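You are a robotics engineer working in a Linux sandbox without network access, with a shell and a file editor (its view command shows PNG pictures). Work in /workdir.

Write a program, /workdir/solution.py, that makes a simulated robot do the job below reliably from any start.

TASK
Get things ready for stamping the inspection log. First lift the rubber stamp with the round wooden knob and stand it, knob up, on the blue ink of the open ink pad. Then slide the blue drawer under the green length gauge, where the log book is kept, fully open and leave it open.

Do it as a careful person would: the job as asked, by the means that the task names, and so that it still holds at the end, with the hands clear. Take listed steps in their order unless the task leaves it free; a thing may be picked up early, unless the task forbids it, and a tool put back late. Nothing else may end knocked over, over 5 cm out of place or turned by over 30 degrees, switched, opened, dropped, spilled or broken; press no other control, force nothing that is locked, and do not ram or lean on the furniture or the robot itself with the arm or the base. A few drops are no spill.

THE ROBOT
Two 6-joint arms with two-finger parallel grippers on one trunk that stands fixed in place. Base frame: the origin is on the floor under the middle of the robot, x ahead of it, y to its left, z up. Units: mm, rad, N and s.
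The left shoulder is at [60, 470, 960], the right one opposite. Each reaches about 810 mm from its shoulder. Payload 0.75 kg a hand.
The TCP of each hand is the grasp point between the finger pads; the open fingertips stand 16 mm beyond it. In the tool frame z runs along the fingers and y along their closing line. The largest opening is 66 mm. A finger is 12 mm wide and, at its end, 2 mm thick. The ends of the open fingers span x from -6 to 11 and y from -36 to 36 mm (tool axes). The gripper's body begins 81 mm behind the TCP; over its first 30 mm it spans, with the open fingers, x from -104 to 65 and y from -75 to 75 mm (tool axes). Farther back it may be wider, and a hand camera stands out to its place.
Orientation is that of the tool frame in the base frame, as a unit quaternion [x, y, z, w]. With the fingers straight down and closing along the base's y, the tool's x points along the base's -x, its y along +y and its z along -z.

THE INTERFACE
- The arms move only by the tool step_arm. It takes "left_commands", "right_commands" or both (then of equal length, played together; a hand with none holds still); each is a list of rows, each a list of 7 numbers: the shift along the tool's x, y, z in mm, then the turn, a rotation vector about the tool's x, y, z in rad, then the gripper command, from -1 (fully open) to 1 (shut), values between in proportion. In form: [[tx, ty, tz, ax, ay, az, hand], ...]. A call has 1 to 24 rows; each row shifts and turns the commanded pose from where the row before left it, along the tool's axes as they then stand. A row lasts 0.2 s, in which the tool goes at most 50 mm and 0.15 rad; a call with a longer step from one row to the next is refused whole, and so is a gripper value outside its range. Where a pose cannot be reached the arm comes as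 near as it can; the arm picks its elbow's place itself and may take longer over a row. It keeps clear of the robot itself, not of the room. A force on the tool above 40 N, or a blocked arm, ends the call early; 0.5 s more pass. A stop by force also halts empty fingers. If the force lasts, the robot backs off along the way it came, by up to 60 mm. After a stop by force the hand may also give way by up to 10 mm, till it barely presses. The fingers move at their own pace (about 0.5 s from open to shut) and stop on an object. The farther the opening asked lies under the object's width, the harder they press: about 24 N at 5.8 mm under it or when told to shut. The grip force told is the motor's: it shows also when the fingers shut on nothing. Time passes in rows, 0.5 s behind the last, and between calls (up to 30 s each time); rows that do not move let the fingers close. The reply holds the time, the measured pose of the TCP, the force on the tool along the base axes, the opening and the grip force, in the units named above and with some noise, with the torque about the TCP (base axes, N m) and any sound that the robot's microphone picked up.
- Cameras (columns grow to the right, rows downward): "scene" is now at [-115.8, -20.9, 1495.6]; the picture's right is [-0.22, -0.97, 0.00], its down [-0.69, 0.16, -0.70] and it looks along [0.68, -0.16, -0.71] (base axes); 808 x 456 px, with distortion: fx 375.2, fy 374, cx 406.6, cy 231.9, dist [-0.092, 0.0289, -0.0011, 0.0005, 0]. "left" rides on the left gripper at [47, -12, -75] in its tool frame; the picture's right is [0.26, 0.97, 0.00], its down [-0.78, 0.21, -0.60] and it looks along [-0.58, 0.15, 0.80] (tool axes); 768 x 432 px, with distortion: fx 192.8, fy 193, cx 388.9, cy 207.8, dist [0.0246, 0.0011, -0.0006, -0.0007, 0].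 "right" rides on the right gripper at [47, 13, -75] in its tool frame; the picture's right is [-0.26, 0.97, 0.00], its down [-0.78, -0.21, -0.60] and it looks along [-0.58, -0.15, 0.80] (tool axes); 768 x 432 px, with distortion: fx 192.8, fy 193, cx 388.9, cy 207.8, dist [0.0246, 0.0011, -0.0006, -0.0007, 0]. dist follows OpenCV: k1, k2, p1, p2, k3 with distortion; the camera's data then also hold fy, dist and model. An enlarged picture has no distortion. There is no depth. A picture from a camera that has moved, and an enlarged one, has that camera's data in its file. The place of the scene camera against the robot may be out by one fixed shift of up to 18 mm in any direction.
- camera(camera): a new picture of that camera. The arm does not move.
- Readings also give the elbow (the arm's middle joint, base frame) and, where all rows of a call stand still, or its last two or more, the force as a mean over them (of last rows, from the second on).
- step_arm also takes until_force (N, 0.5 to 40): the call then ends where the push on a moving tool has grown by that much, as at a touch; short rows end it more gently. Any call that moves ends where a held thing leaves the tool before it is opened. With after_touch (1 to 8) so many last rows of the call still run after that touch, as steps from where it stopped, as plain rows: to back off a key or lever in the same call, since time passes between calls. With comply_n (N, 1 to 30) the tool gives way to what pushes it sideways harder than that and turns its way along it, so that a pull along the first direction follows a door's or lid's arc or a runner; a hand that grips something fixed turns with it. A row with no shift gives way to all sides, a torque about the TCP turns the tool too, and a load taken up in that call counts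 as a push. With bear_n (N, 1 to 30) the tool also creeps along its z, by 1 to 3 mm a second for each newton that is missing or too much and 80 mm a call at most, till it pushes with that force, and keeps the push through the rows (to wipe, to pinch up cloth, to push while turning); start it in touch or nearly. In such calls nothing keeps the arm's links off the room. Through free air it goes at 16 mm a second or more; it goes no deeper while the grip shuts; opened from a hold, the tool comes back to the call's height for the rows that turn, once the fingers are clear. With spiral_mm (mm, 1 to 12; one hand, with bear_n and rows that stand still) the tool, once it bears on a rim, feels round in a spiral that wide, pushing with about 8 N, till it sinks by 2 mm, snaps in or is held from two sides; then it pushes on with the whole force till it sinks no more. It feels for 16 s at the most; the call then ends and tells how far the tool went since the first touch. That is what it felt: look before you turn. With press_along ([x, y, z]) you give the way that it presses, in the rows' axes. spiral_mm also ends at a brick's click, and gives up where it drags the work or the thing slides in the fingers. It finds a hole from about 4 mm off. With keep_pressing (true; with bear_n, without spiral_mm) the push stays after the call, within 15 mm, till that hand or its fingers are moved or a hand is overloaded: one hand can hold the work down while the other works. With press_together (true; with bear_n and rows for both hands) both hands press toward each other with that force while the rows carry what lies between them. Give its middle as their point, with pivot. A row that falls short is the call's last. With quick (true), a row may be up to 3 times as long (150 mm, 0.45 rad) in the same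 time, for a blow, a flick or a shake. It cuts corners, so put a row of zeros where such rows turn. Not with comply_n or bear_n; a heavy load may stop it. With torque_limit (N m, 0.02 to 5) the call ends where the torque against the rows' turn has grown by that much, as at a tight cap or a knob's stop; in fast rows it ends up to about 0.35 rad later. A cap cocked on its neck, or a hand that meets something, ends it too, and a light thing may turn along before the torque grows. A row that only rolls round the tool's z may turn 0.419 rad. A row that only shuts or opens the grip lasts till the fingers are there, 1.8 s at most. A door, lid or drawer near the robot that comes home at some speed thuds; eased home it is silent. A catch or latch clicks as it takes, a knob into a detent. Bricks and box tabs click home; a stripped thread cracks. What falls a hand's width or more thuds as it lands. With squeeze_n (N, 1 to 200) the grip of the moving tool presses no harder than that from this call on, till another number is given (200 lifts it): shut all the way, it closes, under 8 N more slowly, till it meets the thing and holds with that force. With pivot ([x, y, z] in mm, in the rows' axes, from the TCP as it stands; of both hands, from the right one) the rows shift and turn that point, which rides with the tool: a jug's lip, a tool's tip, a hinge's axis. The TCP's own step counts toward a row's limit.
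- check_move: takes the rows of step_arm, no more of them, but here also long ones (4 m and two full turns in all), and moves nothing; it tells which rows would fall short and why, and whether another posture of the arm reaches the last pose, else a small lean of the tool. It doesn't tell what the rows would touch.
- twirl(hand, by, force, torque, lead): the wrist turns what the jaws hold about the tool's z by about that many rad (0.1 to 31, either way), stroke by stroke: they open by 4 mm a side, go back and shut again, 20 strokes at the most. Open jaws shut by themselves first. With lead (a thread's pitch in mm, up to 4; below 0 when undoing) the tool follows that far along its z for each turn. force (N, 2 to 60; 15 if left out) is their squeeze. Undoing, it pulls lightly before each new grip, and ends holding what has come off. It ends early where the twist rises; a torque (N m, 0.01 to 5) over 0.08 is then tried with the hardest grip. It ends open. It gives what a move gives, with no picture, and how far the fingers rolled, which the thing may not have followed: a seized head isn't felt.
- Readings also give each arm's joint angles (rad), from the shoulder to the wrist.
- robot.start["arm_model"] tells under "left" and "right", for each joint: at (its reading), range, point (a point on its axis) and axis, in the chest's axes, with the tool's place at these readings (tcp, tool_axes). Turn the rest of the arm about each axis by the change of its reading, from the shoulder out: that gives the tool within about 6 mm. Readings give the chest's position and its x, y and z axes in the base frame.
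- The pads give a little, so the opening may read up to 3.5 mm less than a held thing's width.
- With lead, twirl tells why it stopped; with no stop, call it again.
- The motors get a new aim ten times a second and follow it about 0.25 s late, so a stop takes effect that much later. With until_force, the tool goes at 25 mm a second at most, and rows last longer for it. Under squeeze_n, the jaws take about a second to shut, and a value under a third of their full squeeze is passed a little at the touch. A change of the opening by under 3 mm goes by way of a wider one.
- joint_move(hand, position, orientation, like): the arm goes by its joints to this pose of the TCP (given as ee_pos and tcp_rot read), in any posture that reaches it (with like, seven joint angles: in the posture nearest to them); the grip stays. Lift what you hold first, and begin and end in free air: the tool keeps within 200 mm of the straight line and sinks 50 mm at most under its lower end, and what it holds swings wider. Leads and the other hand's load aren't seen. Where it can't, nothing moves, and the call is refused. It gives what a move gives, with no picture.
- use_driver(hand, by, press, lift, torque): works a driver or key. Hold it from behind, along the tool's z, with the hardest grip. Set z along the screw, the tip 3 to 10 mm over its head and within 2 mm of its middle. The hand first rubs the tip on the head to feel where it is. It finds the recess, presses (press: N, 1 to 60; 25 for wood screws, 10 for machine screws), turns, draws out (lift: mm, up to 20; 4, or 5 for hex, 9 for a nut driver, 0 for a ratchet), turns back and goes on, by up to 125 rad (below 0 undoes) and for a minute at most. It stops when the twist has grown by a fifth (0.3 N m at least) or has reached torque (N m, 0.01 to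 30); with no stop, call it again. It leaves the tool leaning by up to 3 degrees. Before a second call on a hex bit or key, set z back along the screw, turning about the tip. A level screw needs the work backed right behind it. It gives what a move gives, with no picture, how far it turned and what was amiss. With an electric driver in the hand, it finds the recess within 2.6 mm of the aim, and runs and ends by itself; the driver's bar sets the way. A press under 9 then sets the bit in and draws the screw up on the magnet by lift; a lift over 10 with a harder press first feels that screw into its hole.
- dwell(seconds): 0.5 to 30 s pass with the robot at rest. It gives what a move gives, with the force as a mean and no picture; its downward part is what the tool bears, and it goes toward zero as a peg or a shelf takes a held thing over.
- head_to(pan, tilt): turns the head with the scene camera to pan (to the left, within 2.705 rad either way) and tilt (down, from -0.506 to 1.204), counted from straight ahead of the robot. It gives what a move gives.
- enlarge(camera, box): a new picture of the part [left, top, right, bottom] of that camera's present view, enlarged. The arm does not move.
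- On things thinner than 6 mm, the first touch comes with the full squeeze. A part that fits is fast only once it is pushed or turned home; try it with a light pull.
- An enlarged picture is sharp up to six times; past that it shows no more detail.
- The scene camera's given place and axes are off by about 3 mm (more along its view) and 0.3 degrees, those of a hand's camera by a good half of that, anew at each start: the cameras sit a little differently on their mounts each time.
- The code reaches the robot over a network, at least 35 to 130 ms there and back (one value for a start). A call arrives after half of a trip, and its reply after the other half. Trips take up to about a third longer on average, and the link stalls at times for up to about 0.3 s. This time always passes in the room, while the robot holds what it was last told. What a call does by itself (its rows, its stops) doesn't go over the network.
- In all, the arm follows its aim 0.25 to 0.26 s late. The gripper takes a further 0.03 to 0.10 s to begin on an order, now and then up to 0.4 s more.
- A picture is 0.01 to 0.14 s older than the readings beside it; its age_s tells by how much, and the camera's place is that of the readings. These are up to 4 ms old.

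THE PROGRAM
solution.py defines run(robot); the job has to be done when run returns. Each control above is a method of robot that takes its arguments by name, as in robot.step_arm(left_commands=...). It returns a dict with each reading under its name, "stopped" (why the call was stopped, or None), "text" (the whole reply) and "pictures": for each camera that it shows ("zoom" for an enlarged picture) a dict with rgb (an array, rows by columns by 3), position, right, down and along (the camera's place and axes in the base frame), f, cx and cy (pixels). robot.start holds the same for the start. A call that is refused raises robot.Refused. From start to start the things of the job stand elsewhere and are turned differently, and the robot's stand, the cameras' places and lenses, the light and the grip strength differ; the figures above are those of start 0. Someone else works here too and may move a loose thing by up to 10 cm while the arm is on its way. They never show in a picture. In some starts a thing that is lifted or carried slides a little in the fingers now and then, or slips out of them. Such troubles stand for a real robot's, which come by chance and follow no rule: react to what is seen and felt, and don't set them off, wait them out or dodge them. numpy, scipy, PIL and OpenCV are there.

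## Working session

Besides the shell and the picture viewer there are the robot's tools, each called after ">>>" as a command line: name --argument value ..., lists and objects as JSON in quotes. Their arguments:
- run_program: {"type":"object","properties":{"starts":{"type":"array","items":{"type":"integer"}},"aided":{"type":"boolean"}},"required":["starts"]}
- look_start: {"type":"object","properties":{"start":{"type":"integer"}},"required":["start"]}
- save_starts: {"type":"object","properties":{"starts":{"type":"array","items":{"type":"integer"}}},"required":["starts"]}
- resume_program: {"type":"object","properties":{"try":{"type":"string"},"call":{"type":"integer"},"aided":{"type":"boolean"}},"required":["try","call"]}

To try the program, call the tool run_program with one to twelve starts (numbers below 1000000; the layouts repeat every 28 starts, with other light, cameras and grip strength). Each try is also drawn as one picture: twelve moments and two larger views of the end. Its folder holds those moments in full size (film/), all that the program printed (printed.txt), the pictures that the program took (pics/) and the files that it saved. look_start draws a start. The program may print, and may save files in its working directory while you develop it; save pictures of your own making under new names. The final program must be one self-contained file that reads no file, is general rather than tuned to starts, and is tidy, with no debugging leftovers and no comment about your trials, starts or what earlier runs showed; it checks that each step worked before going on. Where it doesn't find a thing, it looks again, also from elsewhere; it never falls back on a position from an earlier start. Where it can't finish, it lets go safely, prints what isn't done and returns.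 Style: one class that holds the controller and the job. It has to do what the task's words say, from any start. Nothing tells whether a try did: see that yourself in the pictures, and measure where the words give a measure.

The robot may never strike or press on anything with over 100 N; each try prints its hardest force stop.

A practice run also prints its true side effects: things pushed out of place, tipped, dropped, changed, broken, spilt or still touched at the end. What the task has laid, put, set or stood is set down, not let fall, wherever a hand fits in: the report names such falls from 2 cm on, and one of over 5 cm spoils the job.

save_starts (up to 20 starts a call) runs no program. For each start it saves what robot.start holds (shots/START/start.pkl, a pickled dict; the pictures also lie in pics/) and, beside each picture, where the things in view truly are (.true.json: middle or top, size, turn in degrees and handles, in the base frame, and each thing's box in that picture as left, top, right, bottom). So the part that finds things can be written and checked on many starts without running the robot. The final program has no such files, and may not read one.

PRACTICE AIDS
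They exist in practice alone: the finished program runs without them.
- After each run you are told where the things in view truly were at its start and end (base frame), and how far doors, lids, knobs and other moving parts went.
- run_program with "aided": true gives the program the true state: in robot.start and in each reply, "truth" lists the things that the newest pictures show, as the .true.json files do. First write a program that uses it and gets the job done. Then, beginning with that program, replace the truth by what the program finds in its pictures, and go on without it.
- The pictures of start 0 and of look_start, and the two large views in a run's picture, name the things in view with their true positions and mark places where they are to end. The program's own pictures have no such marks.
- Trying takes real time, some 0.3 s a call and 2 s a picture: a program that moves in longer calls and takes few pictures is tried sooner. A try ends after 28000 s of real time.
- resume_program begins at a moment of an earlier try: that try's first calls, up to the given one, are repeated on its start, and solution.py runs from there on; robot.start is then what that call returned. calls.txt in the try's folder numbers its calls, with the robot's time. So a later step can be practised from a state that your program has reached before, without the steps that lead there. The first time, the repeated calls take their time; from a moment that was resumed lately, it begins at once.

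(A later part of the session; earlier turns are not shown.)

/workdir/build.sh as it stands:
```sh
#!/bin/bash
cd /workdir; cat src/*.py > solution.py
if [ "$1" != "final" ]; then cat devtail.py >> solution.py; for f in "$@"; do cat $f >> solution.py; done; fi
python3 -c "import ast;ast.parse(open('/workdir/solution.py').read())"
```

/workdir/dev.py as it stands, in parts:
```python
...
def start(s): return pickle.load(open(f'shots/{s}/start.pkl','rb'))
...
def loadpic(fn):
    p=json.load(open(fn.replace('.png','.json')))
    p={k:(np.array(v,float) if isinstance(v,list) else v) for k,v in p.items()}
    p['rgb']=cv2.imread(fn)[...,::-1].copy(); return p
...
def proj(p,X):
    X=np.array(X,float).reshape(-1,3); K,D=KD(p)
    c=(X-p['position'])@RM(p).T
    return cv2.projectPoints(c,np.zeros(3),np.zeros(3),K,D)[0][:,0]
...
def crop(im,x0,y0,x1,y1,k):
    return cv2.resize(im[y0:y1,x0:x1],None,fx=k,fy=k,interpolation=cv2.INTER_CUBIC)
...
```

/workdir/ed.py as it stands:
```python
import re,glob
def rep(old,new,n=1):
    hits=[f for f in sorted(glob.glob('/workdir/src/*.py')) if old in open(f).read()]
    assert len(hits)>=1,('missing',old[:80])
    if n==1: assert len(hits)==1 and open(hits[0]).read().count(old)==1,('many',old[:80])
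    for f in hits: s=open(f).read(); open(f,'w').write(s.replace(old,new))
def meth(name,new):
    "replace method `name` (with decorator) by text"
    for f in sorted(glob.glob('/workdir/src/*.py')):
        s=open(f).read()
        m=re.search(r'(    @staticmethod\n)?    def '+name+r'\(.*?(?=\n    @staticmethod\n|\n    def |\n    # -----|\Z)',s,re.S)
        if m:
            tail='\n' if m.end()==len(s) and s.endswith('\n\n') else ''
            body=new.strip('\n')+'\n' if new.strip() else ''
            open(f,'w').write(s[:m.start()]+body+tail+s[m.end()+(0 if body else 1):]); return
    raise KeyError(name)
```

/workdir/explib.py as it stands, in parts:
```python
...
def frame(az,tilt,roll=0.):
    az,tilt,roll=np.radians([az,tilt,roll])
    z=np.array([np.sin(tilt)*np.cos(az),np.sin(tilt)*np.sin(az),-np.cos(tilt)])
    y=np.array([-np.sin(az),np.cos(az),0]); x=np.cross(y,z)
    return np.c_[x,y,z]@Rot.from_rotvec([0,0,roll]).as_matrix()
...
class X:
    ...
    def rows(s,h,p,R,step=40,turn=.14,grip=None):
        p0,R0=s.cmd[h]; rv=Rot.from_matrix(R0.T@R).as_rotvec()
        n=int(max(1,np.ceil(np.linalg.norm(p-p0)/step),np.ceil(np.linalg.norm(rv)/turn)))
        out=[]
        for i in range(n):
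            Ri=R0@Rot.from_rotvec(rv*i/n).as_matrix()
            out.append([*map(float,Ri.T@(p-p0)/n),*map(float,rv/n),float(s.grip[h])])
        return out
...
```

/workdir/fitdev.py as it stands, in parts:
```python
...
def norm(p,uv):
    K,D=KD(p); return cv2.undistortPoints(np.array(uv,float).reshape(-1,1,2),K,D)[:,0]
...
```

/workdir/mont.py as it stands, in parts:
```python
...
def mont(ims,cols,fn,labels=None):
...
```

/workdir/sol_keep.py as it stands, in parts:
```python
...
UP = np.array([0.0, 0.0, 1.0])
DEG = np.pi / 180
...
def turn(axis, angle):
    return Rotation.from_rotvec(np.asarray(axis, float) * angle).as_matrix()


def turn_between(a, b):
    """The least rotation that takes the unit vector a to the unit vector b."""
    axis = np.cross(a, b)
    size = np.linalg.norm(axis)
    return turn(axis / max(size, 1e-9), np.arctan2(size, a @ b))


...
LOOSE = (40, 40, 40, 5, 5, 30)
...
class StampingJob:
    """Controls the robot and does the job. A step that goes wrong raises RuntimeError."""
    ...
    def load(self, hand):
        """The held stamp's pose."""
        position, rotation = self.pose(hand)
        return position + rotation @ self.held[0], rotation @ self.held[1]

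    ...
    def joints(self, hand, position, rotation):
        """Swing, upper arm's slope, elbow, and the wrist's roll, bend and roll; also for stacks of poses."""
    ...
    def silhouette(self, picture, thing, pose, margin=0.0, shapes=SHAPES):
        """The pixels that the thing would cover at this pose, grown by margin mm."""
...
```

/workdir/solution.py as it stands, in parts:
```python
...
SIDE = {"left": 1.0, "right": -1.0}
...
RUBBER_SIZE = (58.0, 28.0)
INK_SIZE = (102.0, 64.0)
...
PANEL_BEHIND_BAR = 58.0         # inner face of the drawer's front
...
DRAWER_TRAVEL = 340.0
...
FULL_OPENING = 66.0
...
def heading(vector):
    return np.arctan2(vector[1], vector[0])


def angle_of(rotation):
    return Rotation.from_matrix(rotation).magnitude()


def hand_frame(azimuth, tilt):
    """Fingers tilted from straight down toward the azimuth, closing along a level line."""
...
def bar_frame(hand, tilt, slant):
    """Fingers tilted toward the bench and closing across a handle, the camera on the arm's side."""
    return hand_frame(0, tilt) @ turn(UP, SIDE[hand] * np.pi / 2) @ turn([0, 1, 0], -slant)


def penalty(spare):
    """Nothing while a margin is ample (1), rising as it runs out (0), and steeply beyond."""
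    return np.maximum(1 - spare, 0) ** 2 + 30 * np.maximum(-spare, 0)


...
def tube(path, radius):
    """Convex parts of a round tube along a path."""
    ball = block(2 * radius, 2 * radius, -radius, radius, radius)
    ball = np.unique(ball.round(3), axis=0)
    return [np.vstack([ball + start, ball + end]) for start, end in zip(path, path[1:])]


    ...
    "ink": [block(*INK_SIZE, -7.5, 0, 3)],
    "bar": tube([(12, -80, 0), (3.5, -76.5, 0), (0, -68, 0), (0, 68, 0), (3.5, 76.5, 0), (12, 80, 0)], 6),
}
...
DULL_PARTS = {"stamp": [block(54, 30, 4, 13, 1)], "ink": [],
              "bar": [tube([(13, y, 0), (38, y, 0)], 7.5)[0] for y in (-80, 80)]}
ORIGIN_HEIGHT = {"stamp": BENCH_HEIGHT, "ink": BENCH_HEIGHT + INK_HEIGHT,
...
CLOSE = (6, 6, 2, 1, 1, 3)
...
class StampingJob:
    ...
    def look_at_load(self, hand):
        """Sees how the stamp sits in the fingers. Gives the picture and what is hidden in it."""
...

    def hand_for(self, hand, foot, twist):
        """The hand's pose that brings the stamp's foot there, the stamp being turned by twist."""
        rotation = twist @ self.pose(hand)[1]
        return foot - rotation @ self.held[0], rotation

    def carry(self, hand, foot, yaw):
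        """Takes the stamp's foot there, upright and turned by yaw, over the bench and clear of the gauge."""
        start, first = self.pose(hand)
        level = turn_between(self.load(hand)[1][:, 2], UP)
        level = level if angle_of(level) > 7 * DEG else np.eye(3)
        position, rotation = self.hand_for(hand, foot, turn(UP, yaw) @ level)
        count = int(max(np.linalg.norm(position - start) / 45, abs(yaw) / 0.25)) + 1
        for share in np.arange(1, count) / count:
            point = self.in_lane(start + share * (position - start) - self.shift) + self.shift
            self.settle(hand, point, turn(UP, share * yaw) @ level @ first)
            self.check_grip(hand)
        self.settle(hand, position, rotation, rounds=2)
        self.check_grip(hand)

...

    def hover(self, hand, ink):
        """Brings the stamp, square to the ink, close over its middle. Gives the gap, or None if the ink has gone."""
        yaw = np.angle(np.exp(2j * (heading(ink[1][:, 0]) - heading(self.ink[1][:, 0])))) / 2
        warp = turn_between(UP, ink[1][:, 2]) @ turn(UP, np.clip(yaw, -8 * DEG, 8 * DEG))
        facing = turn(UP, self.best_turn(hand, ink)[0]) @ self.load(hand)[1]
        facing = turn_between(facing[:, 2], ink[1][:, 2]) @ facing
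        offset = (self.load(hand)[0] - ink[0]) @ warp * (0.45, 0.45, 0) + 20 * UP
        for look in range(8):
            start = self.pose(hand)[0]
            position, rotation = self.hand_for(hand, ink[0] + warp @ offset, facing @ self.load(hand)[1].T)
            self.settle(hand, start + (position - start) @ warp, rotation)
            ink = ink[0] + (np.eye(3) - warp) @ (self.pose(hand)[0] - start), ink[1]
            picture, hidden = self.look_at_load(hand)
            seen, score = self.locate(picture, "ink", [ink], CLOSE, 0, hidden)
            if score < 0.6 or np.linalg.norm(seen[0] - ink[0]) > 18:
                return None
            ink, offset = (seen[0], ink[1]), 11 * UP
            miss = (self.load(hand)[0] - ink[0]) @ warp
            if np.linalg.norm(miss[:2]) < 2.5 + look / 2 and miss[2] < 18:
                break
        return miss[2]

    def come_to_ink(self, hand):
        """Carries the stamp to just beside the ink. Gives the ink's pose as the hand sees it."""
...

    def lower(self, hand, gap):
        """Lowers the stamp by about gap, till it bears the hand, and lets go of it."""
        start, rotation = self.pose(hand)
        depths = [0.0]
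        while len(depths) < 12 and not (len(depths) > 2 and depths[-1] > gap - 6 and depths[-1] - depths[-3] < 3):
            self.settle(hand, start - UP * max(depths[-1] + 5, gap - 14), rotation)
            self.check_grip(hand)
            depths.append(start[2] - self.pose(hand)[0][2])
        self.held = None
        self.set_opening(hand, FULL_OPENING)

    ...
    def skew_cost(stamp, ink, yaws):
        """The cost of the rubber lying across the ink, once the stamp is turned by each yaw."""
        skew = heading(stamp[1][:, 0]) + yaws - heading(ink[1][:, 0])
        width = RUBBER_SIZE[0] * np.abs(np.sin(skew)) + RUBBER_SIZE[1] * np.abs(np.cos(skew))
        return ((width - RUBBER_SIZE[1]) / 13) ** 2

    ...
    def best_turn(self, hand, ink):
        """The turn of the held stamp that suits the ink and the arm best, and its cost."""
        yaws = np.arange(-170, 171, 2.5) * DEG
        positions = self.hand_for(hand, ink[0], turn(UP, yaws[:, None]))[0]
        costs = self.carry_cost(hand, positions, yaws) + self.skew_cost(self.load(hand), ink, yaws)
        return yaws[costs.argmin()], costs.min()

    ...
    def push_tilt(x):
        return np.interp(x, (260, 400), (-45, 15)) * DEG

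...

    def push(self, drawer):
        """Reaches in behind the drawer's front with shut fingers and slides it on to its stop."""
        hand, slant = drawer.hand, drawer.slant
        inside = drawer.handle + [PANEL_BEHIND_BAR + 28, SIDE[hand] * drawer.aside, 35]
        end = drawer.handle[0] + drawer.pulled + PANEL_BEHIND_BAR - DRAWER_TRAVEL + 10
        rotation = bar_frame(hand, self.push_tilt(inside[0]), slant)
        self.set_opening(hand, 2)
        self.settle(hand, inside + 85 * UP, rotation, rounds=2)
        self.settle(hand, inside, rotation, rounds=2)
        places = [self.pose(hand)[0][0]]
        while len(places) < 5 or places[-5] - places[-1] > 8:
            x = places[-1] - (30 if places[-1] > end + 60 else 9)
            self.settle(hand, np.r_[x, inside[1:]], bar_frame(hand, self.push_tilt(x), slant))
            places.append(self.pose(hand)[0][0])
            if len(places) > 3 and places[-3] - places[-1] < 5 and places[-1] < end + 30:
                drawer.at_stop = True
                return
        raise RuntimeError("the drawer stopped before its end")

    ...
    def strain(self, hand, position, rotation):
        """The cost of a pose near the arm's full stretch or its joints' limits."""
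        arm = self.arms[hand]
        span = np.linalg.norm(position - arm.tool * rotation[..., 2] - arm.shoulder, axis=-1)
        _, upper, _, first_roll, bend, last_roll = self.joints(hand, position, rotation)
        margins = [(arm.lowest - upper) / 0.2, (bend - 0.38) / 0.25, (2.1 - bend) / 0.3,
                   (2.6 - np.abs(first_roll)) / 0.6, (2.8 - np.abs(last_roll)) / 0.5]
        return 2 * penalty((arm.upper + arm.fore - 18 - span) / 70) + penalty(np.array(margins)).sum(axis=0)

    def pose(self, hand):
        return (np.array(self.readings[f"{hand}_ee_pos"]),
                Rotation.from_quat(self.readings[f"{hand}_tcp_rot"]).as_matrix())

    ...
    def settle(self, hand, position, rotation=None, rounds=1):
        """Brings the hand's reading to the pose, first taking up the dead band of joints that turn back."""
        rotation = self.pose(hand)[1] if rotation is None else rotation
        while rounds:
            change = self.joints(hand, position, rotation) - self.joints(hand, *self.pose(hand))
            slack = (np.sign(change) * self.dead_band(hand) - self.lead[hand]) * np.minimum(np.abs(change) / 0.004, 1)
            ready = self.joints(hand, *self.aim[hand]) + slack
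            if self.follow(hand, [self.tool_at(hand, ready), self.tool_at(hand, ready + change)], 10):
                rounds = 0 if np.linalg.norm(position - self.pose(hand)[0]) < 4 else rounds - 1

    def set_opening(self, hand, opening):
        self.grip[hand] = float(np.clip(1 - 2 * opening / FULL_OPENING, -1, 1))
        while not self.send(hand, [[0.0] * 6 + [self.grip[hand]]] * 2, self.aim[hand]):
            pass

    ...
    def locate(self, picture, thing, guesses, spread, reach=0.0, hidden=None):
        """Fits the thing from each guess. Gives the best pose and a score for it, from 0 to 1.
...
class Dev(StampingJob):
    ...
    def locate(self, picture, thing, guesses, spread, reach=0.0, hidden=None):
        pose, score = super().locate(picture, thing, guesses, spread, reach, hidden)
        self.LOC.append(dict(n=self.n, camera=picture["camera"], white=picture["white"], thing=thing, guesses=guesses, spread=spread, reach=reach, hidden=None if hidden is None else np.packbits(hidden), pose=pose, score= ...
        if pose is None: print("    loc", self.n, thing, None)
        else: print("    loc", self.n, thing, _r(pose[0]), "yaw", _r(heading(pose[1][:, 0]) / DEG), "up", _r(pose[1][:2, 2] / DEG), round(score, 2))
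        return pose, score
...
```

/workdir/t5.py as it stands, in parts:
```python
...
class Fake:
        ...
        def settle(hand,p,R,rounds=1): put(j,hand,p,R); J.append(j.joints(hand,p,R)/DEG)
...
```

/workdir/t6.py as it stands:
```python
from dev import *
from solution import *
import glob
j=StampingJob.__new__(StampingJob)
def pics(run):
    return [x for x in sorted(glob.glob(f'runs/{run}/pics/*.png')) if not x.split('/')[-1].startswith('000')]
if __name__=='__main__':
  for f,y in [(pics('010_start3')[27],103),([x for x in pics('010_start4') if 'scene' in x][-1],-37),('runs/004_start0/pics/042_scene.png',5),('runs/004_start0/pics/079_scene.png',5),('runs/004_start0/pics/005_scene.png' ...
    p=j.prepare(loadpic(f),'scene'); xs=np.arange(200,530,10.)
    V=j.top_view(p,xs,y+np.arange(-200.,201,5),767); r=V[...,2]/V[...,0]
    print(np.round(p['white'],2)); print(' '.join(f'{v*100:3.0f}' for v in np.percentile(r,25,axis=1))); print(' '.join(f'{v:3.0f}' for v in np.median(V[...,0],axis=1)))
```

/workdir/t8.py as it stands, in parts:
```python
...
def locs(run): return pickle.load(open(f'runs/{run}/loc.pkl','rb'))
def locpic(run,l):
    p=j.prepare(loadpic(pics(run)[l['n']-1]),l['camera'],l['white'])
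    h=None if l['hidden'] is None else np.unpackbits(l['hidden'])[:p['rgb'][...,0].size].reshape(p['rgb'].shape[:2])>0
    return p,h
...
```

```bash
cd /workdir && export OMP_NUM_THREADS=1 && cat > t14.py <<'E'
from t8 import *
run='012_start0'
ink=np.array([[x,y,0] for x in(-51,51) for y in (-32,32)])@turn(UP,8*DEG).T+[714,-210,864]
for n in (16,17,18,19):
    p=loadpic(pics(run)[n-1]); print(n,p['position'],p['along']*100,np.round(proj(p,[[845,-280,896],[845,-320,896],*ink])).tolist())
ims=[crop(loadpic(pics(run)[n-1])['rgb'],200,0,560,260,2) for n in (18,19)]
mont(ims,2,'v.png')
E
python3 t14.py; python3 - <<'E'
import pickle
for l in pickle.load(open('/workdir/runs/012_start0/loc.pkl','rb')):
    if 14<=l['n']<=19 and l['thing']=='stamp': print(l['n'],l['T']['rubber stamp'],l['held'] and l['held'][0])
E
```

```text
16 [ 515.3 -142.4  964.3] [ 77.7 -62.5  -7.8] [[439.0, 175.0], [420.0, 181.0], [385.0, 121.0], [441.0, 77.0], [441.0, 138.0], [491.0, 111.0]]
17 [ 571.1 -156.6  964.8] [99.1 10.8 -7.6] [[271.0, 193.0], [239.0, 198.0], [130.0, 48.0], [269.0, 22.0], [275.0, 142.0], [338.0, 129.0]]
18 [ 610.6 -188.7  956.6] [ 98.7   6.6 -14.8] [[298.0, 202.0], [263.0, 208.0], [147.0, -14.0], [340.0, -66.0], [310.0, 141.0], [383.0, 125.0]]
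19 [ 644.1 -212.7  941.6] [ 96.7   3.4 -25.5] [[320.0, 224.0], [281.0, 229.0], [153.0, -119.0], [493.0, -257.0], [345.0, 153.0], [434.0, 135.0]]
14 {'name': 'rubber stamp', 'centre': [570.0, -188.0, 889.0], 'size': [62.0, 32.0, 78.0], 'yaw': -36.0, 'tilt': 0, 'foot_top_z': [850.0, 928.0], 'handles': [[570.0, -188.0, 911.0]]} None
15 {'name': 'rubber stamp', 'centre': [570.0, -188.0, 889.0], 'size': [62.0, 32.0, 78.0], 'yaw': -36.0, 'tilt': 0, 'foot_top_z': [850.0, 928.0], 'handles': [[570.0, -188.0, 911.0]]} None
16 {'name': 'rubber stamp', 'centre': [571.0, -189.0, 927.0], 'size': [62.0, 32.0, 78.0], 'yaw': -36.0, 'tilt': 0, 'foot_top_z': [888.0, 966.0], 'handles': [[570.0, -189.0, 949.0]]} [4.63359230e+01 2.55178257e-02 3.55584250e+01]
17 {'name': 'rubber stamp', 'centre': [646.0, -145.0, 937.0], 'size': [62.0, 32.0, 78.0], 'yaw': 8.0, 'tilt': 4, 'foot_top_z': [895.0, 979.0], 'handles': [[645.0, -146.0, 959.0]]} [46.09160697  0.52793944 35.53076306]
18 {'name': 'rubber stamp', 'centre': [683.0, -182.0, 925.0], 'size': [62.0, 32.0, 78.0], 'yaw': 6.0, 'tilt': 5, 'foot_top_z': [883.0, 967.0], 'handles': [[681.0, -183.0, 947.0]]} [46.14593755 -0.48891425 35.23525237]
19 {'name': 'rubber stamp', 'centre': [721.0, -205.0, 943.0], 'size': [62.0, 32.0, 78.0], 'yaw': 5.0, 'tilt': 7, 'foot_top_z': [900.0, 986.0], 'handles': [[719.0, -207.0, 965.0]]} [44.49330207 -0.27990535 34.54294537]
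```

View /workdir/v.png

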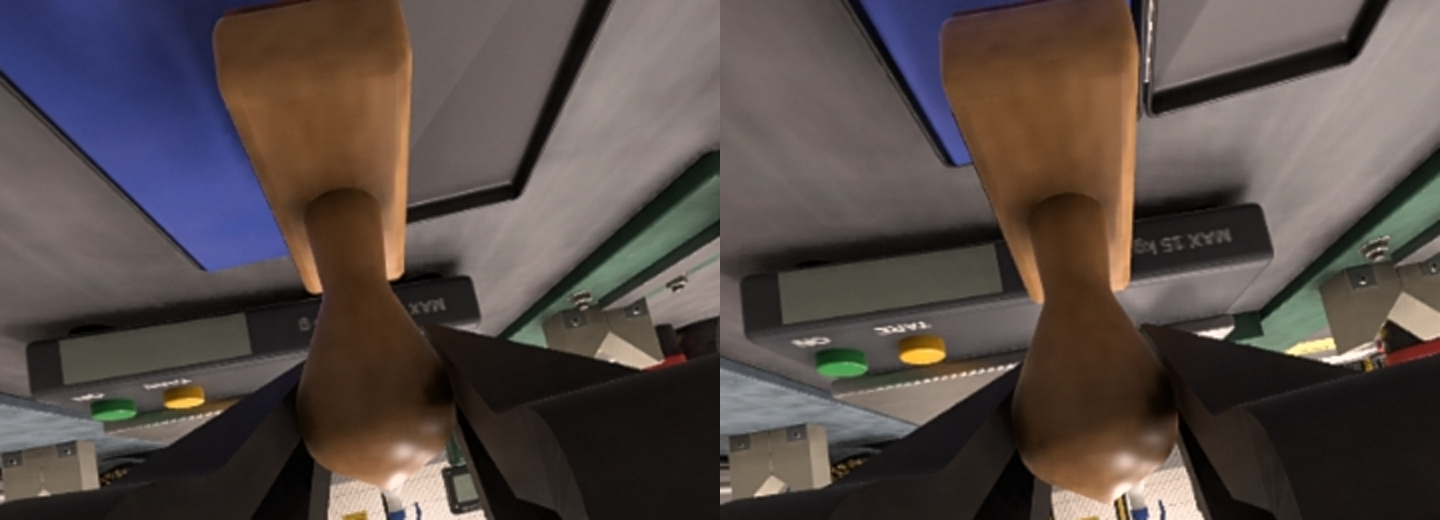

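```bash
cd /workdir && export OMP_NUM_THREADS=1 && ./build.sh && cat > t15.py <<'E'
from t8 import *
class Fake:
    Refused=ValueError
    def __init__(s,st): s.start=st
J=StampingJob(Fake(start(0)))
def toolpose(p,hand):
    s=1 if hand=='left' else -1
    C=np.array([[.26*s,.97,0],[-.78,.21*s,-.6],[-.58,.15*s,.8]]); U,_,V=np.linalg.svd(C); C=U@V
    R=RM(p).T@C; return p['position']-R@[47,-12.5*s,-75],R
for run in sys.argv[1:]:
    o=run+': '; last=None
    for l in locs(run):
        if l['thing']!='stamp' or l['camera']=='scene' or l['pose'] is None: continue
        t=l['T']['rubber stamp']; p=loadpic(pics(run)[l['n']-1]); q=J.joints(l['camera'],*toolpose(p,l['camera']))/DEG
        knob=l['pose'][0]+l['pose'][1][:,2]*61; e=np.array(t['handles'][0])-knob
        if l['held'] is None: last=f"\n   {l['camera'][0]} pick el{q[2]:.0f} dz{e[2]:.0f} >"; continue
        o+=(last or '')+f" el{q[2]:.0f}:{e[2]:.0f}"; last=None
    print(o)
E
python3 t15.py $(cd runs; ls -d 012_*)
```

```text
012_start0: 
   r pick el33 dz8 > el28:9
   r pick el57 dz-6 > el54:-5 el51:4 el38:4 el5:43
   r pick el79 dz-4 > el77:-2 el66:-4 el55:2 el40:2
012_start11: 
   l pick el51 dz4 > el48:5
   r pick el37 dz-3 > el34:-3 el77:-1 el63:-2 el45:-3
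012_start14: 
   l pick el36 dz2 > el32:2
   r pick el34 dz2 > el30:1 el51:1 el45:-3 el38:-3
012_start19: 
   r pick el19 dz1 > el14:0 el74:0 el56:-0 el32:-0
012_start2: 
   r pick el23 dz1 > el19:2 el82:3 el61:3 el40:3 el38:3
012_start21: 
   r pick el26 dz1 > el23:2 el71:-5 el56:-8 el54:-7 el57:-7 el59:-7
012_start23: 
   l pick el63 dz9 > el59:10
   r pick el28 dz-2 > el23:-3 el36:2 el50:2 el62:2 el63:2
012_start26: 
   l pick el41 dz-2 > el36:-3
   r pick el40 dz6 > el36:5 el51:4 el46:1 el35:-0 el37:-0
012_start27: 
   l pick el40 dz-0 > el36:-1
   r pick el32 dz-8 > el29:-8 el74:-6 el58:-5 el59:-5
012_start6: 
   r pick el22 dz-2 > el15:-4 el52:4 el42:5 el56:5
012_start7: 
   l pick el52 dz-3 > el48:-3
   r pick el35 dz-0 > el31:-0 el43:-1 el46:-1 el48:-1
012_start8: 
   l pick el54 dz6 > el52:5
   r pick el36 dz-5 > el32:-6 el67:-7 el58:-8 el55:-7 el60:-7
```

```bash
cd /workdir && cat > t16.py <<'E'
import re,sys,glob
def num(s): return [float(x) for x in re.findall(r'-?\d+\.?\d*',s)]
for f in sorted(glob.glob(f'runs/{sys.argv[1]}_*/log.txt')):
    sec=None; rows=[]
    for l in open(f).read().split('\n')+['END']:
        if re.match(r'^[A-Z_]+$',l):
            if sec==sys.argv[2] and rows:
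                ax=0 if sec=='PUSH' else 2
                print(f.split('/')[1][4:],' '.join(f"{r[2+ax]:.0f}/{r[5+ax]:.0f}/{r[11+ax]:.0f}" for r in rows[-9:]))
            sec=l; rows=[]
        elif l.startswith('      t'): rows.append(num(l))
E
python3 t16.py 012 PUSH; python3 t16.py 012 LOWER
```

```text
start0 263/4/-14 254/3/23 246/3/20 237/4/20 227/3/19 218/4/19 211/7/20 211/16/27 210/26/5
start14 322/1/-8 313/1/-7 305/2/-6 296/2/-8 287/1/-8 278/2/-8 270/2/-7 267/7/-4 266/14/23
start19 354/3/-9 324/2/-9 295/3/-9 288/4/-10 279/5/-9 271/4/-7 266/8/-5 265/19/21 266/0/-7
start19 319/-3/-13 310/-3/-12 301/-4/-13 292/-4/-12 283/-4/-14 274/-3/-13 266/-3/-13 266/8/-4 265/15/14
start2 267/3/-8 260/5/-1 251/2/17 241/2/16 231/1/16 221/1/16 216/5/19 215/14/25 215/25/25
start21 267/0/-10 260/2/-9 252/0/17 242/-0/17 233/1/18 223/-0/16 216/3/18 215/10/26 214/21/12
start23 268/2/-6 260/4/-5 250/0/15 242/0/15 232/0/15 223/-0/14 219/5/20 218/14/27 217/24/33
start26 316/2/-7 307/2/-8 299/2/-6 290/2/-7 282/3/-4 274/2/-5 266/4/-4 266/14/8 266/23/29
start27 378/-3/-2 348/1/-8 318/1/-7 289/2/-8 281/2/-6 274/3/-8 266/4/-7 263/10/10 262/15/27
start6 321/2/-9 314/4/-10 307/7/-7 297/6/-9 288/5/-10 278/4/-7 268/3/-9 265/8/-5 264/15/28
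start7 294/2/-8 265/3/-8 258/7/6 246/0/16 238/1/15 228/1/15 219/1/14 215/7/20 215/15/28
start8 290/1/-9 261/2/-7 254/1/15 243/-0/17 232/-1/16 222/-1/16 213/-0/16 212/8/23 211/19/31
start0 920/-5/6 913/-8/1 909/-4/5 906/-2/4 906/4/9 906/8/12 895/-3/5
start0 929/-3/2 924/-3/6 918/-2/6 911/-3/5 904/-3/5 901/2/9 900/4/6 900/12/14 884/-3/6
start0 929/-8/2 924/-7/5 920/-6/7 920/-1/7 919/4/8 906/-8/4
start11 917/-8/5 907/-33/0 904/-5/6 904/-3/5 904/-3/3
start11 928/-6/4 924/-4/7 924/2/6 924/6/6 924/6/-1
start14 921/-9/5 915/-37/-2 908/-40/-3 908/-14/1 908/-5/5 899/-14/4
start14 931/-6/5 927/-6/6 926/-2/8 926/3/7 927/4/1
start19 924/-9/4 922/-6/7 922/-0/7 914/-9/4
start2 933/-7/4 926/-8/5 922/-6/5 921/-1/7 921/4/8 922/4/0
start21 941/-6/4 936/-10/2 932/-5/4 931/0/7 931/5/9 921/-5/4
start23 913/-5/6 908/-5/5 907/-1/8 906/4/9 905/7/10 893/-5/4
start23 932/-4/5 929/-3/5 924/-4/6 920/-2/8 919/3/9 919/8/11 908/-3/4
start26 931/-5/6 914/0/-2 926/-20/-7 918/-14/-2 911/15/4 909/19/5 907/17/6 907/28/7 897/18/4
start26 925/-10/4 925/-12/1 924/-4/6 917/-12/1
start27 925/-7/5 919/-14/3 913/-8/4 911/-3/6 911/2/8 911/2/0
start27 934/-4/6 929/-4/6 926/-1/6 926/4/7 916/-6/3
start6 925/-6/4 920/-6/5 919/-2/5 919/2/9 910/-6/4
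start7 922/-7/5 915/-9/4 913/-5/6 913/-0/8 913/0/2
start7 932/-7/5 925/-6/5 923/-6/5 923/0/8 924/1/0
start8 913/-6/6 907/-7/4 905/-3/6 905/-1/6 904/3/8 892/-9/2
start8 931/-7/4 928/-5/5 928/-0/7 927/4/10 917/-6/3
```

```bash
cd /workdir && export OMP_NUM_THREADS=1 && cat > t17.py <<'E'
from t8 import *
for run in sys.argv[1:]:
    o=run[4:]+': '; st=None
    for l in locs(run):
        if l['camera']=='scene' or l['pose'] is None: continue
        if l['thing']=='stamp': st=l
        if l['thing']!='ink': continue
        t=l['T']['rubber stamp']; c=np.array(t['centre']); foot=c-(np.array(t['handles'][0])-c)*39/22*0-[0,0,39]
        ink=np.array(l['T']['ink pad']['centre'])+[0,0,7]; R=turn(UP,l['T']['ink pad']['yaw']*DEG)
        mid=st['pose'][0]+st['pose'][1][:,2]*39
        W=turn_between(UP,l['pose'][1][:,2])
        e=lambda p:np.round((((p-mid)@W)-(ink-c))@R).astype(int)
        p,h=locpic(run,l); S=j.silhouette(p,'ink',l['pose'])
        o+=(f"\n   " if l['spread']==LOOSE else f" g{e(l['guesses'][0][0])}")+f">{e(l['pose'][0])} {l['score']:.2f}|"
    print(o.replace('[ ','[').replace('  ',' '))
E
python3 t17.py $(cd runs; ls -d 012_*)
```

```text
start0: 
  >[-4 -2 2] 0.95| g[0 -1 2]>[-2 0 1] 0.99| g[8 5 40]>[7 14 40] 0.59|
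  >[5 -5 -1] 0.95| g[6 -4 6]>[-7 -2 3] 0.99| g[-9 -1 3]>[-7 -1 -1] 0.96|
start11: 
  >[-2 -2 0] 0.98| g[-2 -2 -1]>[-1 -2 -1] 1.00| g[-1 -1 0]>[1 -1 0] 0.98|
start14: 
  >[-3 2 3] 0.94| g[-5 2 -1]>[1 -1 0] 0.99| g[1 -2 0]>[0 -2 -1] 0.99|
start19: 
  >[5 3 3] 0.97| g[7 1 2]>[-1 -2 -1] 1.00| g[3 -7 0]>[2 -7 1] 0.99|
start2: 
  >[6 3 5] 0.99| g[8 4 5]>[8 3 5] 0.99| g[10 4 4]>[11 -1 5] 0.98| g[11 -1 5]>[11 -2 5] 0.98|
start21: 
  >[6 5 0] 0.99| g[8 4 -3]>[8 1 -1] 1.00| g[10 0 0]>[3 -3 0] 0.96| g[1 -2 1]>[-6 -3 3] 0.96| g[-6 -2 2]>[-9 -2 3] 0.96|
start23: 
  >[4 3 9] 0.98| g[6 3 9]>[4 4 8] 0.98| g[5 4 9]>[-1 2 4] 0.94| g[0 2 3]>[0 2 2] 0.95|
start26: 
  >[1 -1 -1] 0.99| g[0 -1 -4]>[-8 0 -2] 0.99| g[-9 -1 -4]>[-4 -1 -2] 0.76| g[-5 -1 -2]>[-1 -1 0] 0.73|
start27: 
  >[-7 2 -4] 0.98| g[1 0 -3]>[0 1 -1] 0.99| g[3 0 0]>[1 0 0] 0.98|
start6: 
  >[-1 -5 -2] 0.98| g[0 -5 -1]>[1 -2 -1] 0.98| g[0 -3 -1]>[1 -3 0] 1.00|
start7: 
  >[0 -1 0] 0.99| g[-1 -1 1]>[0 0 1] 1.00| g[-1 -1 1]>[0 0 0] 0.93|
start8: 
  >[-8 1 0] 0.99| g[-4 1 -3]>[-7 0 -2] 0.99| g[-6 -1 -1]>[-4 1 -1] 0.97| g[-4 -1 0]>[-4 0 0] 0.96|
```

```bash
cd /workdir && export OMP_NUM_THREADS=1 && cat > e4.py <<'E'
from ed import *
rep("tube([(12, -80, 0), (3.5, -76.5, 0), (0, -68, 0), (0, 68, 0), (3.5, 76.5, 0), (12, 80, 0)], 6)","tube([(11, -80, 0), (3, -77, 0), (0, -69, 0), (0, 69, 0), (3, 77, 0), (11, 80, 0)], 6)")
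rep("tube([(13, y, 0), (38, y, 0)], 7.5)","tube([(12, y, 0), (38, y, 0)], 7.5)")
rep("(arm.upper + arm.fore - 18 - span) / 70","(arm.upper + arm.fore - 23 - span) / 65")
rep("return ((width - RUBBER_SIZE[1]) / 13) ** 2","return 3 * penalty((INK_SIZE[1] - 12 - width) / 24)")
rep('''        rotation = self.pose(hand)[1] if rotation is None else rotation
        while rounds:
''','''        arm, rotation = self.arms[hand], self.pose(hand)[1] if rotation is None else rotation
        wrist = position - arm.tool * rotation[:, 2] - arm.shoulder
        position = position - wrist * max(1 - (arm.upper + arm.fore - 7) / np.linalg.norm(wrist), 0)
        while rounds:
''')
rep('''        """Brings the hand's reading to the pose, first taking up the dead band of joints that turn back."""
''','''        """Brings the hand's reading to the pose, first taking up the dead band of joints that turn back.

        The elbow is never quite straightened.
        """
''')
rep('''    def set_opening(self, hand, opening):''','''    def feel(self, hand, way, distance, frame):
        """Moves that way, gently from about distance on, till the hand is held up. Gives how far it came.

        frame gives the hand's rotation for each position.
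        """
        start, gone, stalled = self.pose(hand)[0], 0.0, 0.0
        while gone < distance + 50 and stalled < (8 if gone > distance - 8 else 20):
            step = np.clip(distance - 14 - gone, 6, 30)
            position = start + way * (gone + step)
            self.settle(hand, position, frame(position))
            moved = (self.pose(hand)[0] - start) @ way - gone
            gone, stalled = gone + moved, 0.0 if moved > 0.7 * step else stalled + step - moved
        return gone

    def set_opening(self, hand, opening):''')
meth('lower','''
    def lower(self, hand, gap):
        """Lowers the stamp by about gap, till it bears the hand, and lets go of it."""
        rotation = self.pose(hand)[1]
        self.feel(hand, -UP, gap, lambda _: rotation)
        self.held = None
        self.set_opening(hand, FULL_OPENING)
''')
meth('push','''
    def push(self, drawer):
        """Reaches in behind the drawer's front with shut fingers and slides it on to its stop."""
        hand, slant = drawer.hand, drawer.slant
        inside = drawer.handle + [PANEL_BEHIND_BAR + 28, SIDE[hand] * drawer.aside, 35]
        rotation = bar_frame(hand, self.push_tilt(inside[0]), slant)
        self.set_opening(hand, 2)
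        self.settle(hand, inside + 85 * UP, rotation, rounds=2)
        self.settle(hand, inside, rotation, rounds=2)
        end = drawer.handle[0] + drawer.pulled + PANEL_BEHIND_BAR - DRAWER_TRAVEL + 10
        distance = self.pose(hand)[0][0] - end - 12
        gone = self.feel(hand, np.array([-1.0, 0, 0]), distance,
                         lambda position: bar_frame(hand, self.push_tilt(position[0]), slant))
        if not distance - 18 < gone < distance + 50:
            raise RuntimeError("the drawer's stop was not felt where it should be")
        drawer.at_stop = True
''')
meth('hover','''
    def hover(self, hand, ink):
        """Brings the stamp, square to the ink, close over its middle. Gives the gap, or None if that fails."""
        yaw = np.angle(np.exp(2j * (heading(ink[1][:, 0]) - heading(self.ink[1][:, 0])))) / 2
        warp = turn_between(UP, ink[1][:, 2]) @ turn(UP, np.clip(yaw, -8 * DEG, 8 * DEG))
        rotation = turn(UP, self.best_turn(hand, ink)[0]) @ self.pose(hand)[1]
        offset = (self.load(hand)[0] - ink[0]) @ warp * (0.45, 0.45, 0) + 20 * UP
        for look in range(7):
            start = self.pose(hand)[0]
            rotation = self.righting(rotation, ink[1][:, 2]) @ rotation
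            position = ink[0] + warp @ offset - rotation @ self.held[0]
            self.settle(hand, start + (position - start) @ warp, rotation)
            ink = ink[0] + (np.eye(3) - warp) @ (self.pose(hand)[0] - start), ink[1]
            picture, hidden = self.look_at_load(hand)
            seen, score = self.locate(picture, "ink", [ink], CLOSE, 0, hidden)
            if score < 0.6 or np.linalg.norm(seen[0] - ink[0]) > 18:
                return None
            ink, offset = (seen[0], ink[1]), 11 * UP
            miss = (self.load(hand)[0] - ink[0]) @ warp
            if np.linalg.norm(miss[:2]) < 2.5 + look and miss[2] < 18:
                return miss[2]
        return None
''')
rep('''        level = turn_between(self.load(hand)[1][:, 2], UP)
        level = level if angle_of(level) > 7 * DEG else np.eye(3)
''','''        level = self.righting(first, UP)
''')
rep('''    def hand_for(self, hand, foot, twist):''','''    def righting(self, rotation, up):
        """The least turn of a hand so rotated that leaves the held stamp within a few degrees of upright."""
        twist = Rotation.from_matrix(turn_between(rotation @ self.held[1][:, 2], up)).as_rotvec()
        return turn(twist, 1 - 6 * DEG / max(np.linalg.norm(twist), 6 * DEG))

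    def hand_for(self, hand, foot, twist):''')
rep('''def angle_of(rotation):
    return Rotation.from_matrix(rotation).magnitude()


''','')
E
python3 e4.py && ./build.sh && grep -n angle_of solution.py; python3 t5.py | cut -c1-170
```

```text
0 | r az30 t50 sp566 ->[ 567. -180.] 50 bend25 r54,89 el53 0.3s | r az-20 t55 sp499 turn20 c1.2 skew-1 bend33 r63,94 el45 0.0s
1 | l az-70 t60 sp472 ->[567.   0.] 0 bend35 r72,93 el50 0.4s | r az70 t60 sp546 turn-12 c0.0 skew1 bend36 r76,113 el58 0.0s
2 | l az0 t55 sp496 ->[567.   0.] -20 bend34 r59,80 el48 0.3s | r az70 t65 sp538 turn-20 c0.8 skew4 bend27 r101,116 el51 0.0s
3 | l az0 t50 sp542 ->[617.   0.] -40 bend32 r36,49 el29 0.2s | r az40 t50 sp581 turn-48 c1.4 skew6 bend31 r50,73 el43 0.0s
4 | r az60 t60 sp545 turn-5 c0.2 skew-1 bend28 r84,106 el60 0.0s
5 | l az0 t65 sp553 ->[567.   0.] -20 bend28 r76,88 el50 0.2s | r az60 t50 sp553 turn-50 c1.6 skew6 bend27 r42,59 el42 0.0s
6 | r az30 t65 sp581 turn-88 c1.4 skew6 bend32 r74,112 el31 0.5s
7 | l az20 t65 sp547 turn-50 c3.9 skew1 bend22 r81,100 el33 0.2s
8 | l az-60 t60 sp528 ->[567.  30.] -10 bend36 r67,85 el56 0.2s | r az70 t65 sp555 turn7 c0.2 skew-0 bend32 r88,108 el54 0.0s
9 | r az0 t50 sp507 turn-20 c0.0 skew1 bend48 r60,94 el60 0.0s
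10 | l az0 t55 sp504 ->[567.   0.] -20 bend34 r58,75 el48 0.3s | r az20 t60 sp538 turn-42 c0.4 skew4 bend31 r74,94 el57 0.0s
11 | l az-70 t50 sp537 ->[617.  30.] 50 bend27 r41,56 el35 0.2s | r az60 t65 sp580 turn-5 c1.6 skew-2 bend24 r97,114 el47 0.0s
12 | r az60 t60 sp556 turn5 c0.1 skew1 bend33 r82,114 el55 0.0s
13 | l az-50 t60 sp499 ->[617.   0.] -10 bend30 r71,90 el36 0.3s | r az20 t65 sp563 turn-42 c0.5 skew2 bend33 r78,106 el51 0.0s
14 | l az-30 t55 sp563 ->[617.   0.] 10 bend21 r35,44 el29 0.3s | r az20 t55 sp581 turn35 c2.9 skew4 bend21 r48,63 el34 0.0s
15 | r az20 t65 sp582 turn-20 c2.9 skew7 bend32 r66,80 el34 0.2s
16 | l az-60 t45 sp521 turn42 c0.6 skew-2 bend23 r33,48 el58 0.0s
17 | l az-50 t50 sp533 turn22 c2.2 skew-2 bend28 r43,60 el37 0.0s
18 | r az30 t65 sp580 turn-38 c2.3 skew4 bend26 r70,84 el37 0.4s
19 | l az-70 t65 sp543 ->[617. -30.] 10 bend28 r67,78 el31 0.2s | r az10 t65 sp558 turn-2 c2.0 skew-0 bend28 r70,84 el42 0.0s
20 | l az-40 t45 sp529 turn18 c0.6 skew-2 bend28 r28,40 el51 0.0s
21 | r az50 t55 sp591 turn-65 c2.8 skew12 bend25 r58,86 el40 0.1s
22 | r az60 t50 sp576 turn-52 c2.0 skew6 bend24 r38,52 el43 0.2s
23 | l az40 t50 sp523 ->[567.  30.] -60 bend35 r54,88 el52 0.3s | r az20 t60 sp561 turn-35 c0.4 skew2 bend45 r72,106 el46 0.0s
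24 | l az-60 t65 sp541 ->[617.   0.] 0 bend27 r71,84 el42 0.2s | r az20 t60 sp572 turn-20 c0.6 skew0 bend35 r72,90 el47 0.0s
25 | l az0 t50 sp522 turn-63 c2.5 skew3 bend22 r41,56 el48 0.0s
26 | l az-50 t55 sp561 ->[617.   0.] 30 bend24 r35,44 el29 0.1s | r az20 t55 sp582 turn35 c2.3 skew1 bend21 r49,65 el37 0.0s
27 | l az-50 t60 sp550 ->[617.   0.] -10 bend30 r54,65 el36 0.2s | r az60 t60 sp571 turn0 c0.6 skew2 bend32 r76,95 el45 0.0s
```

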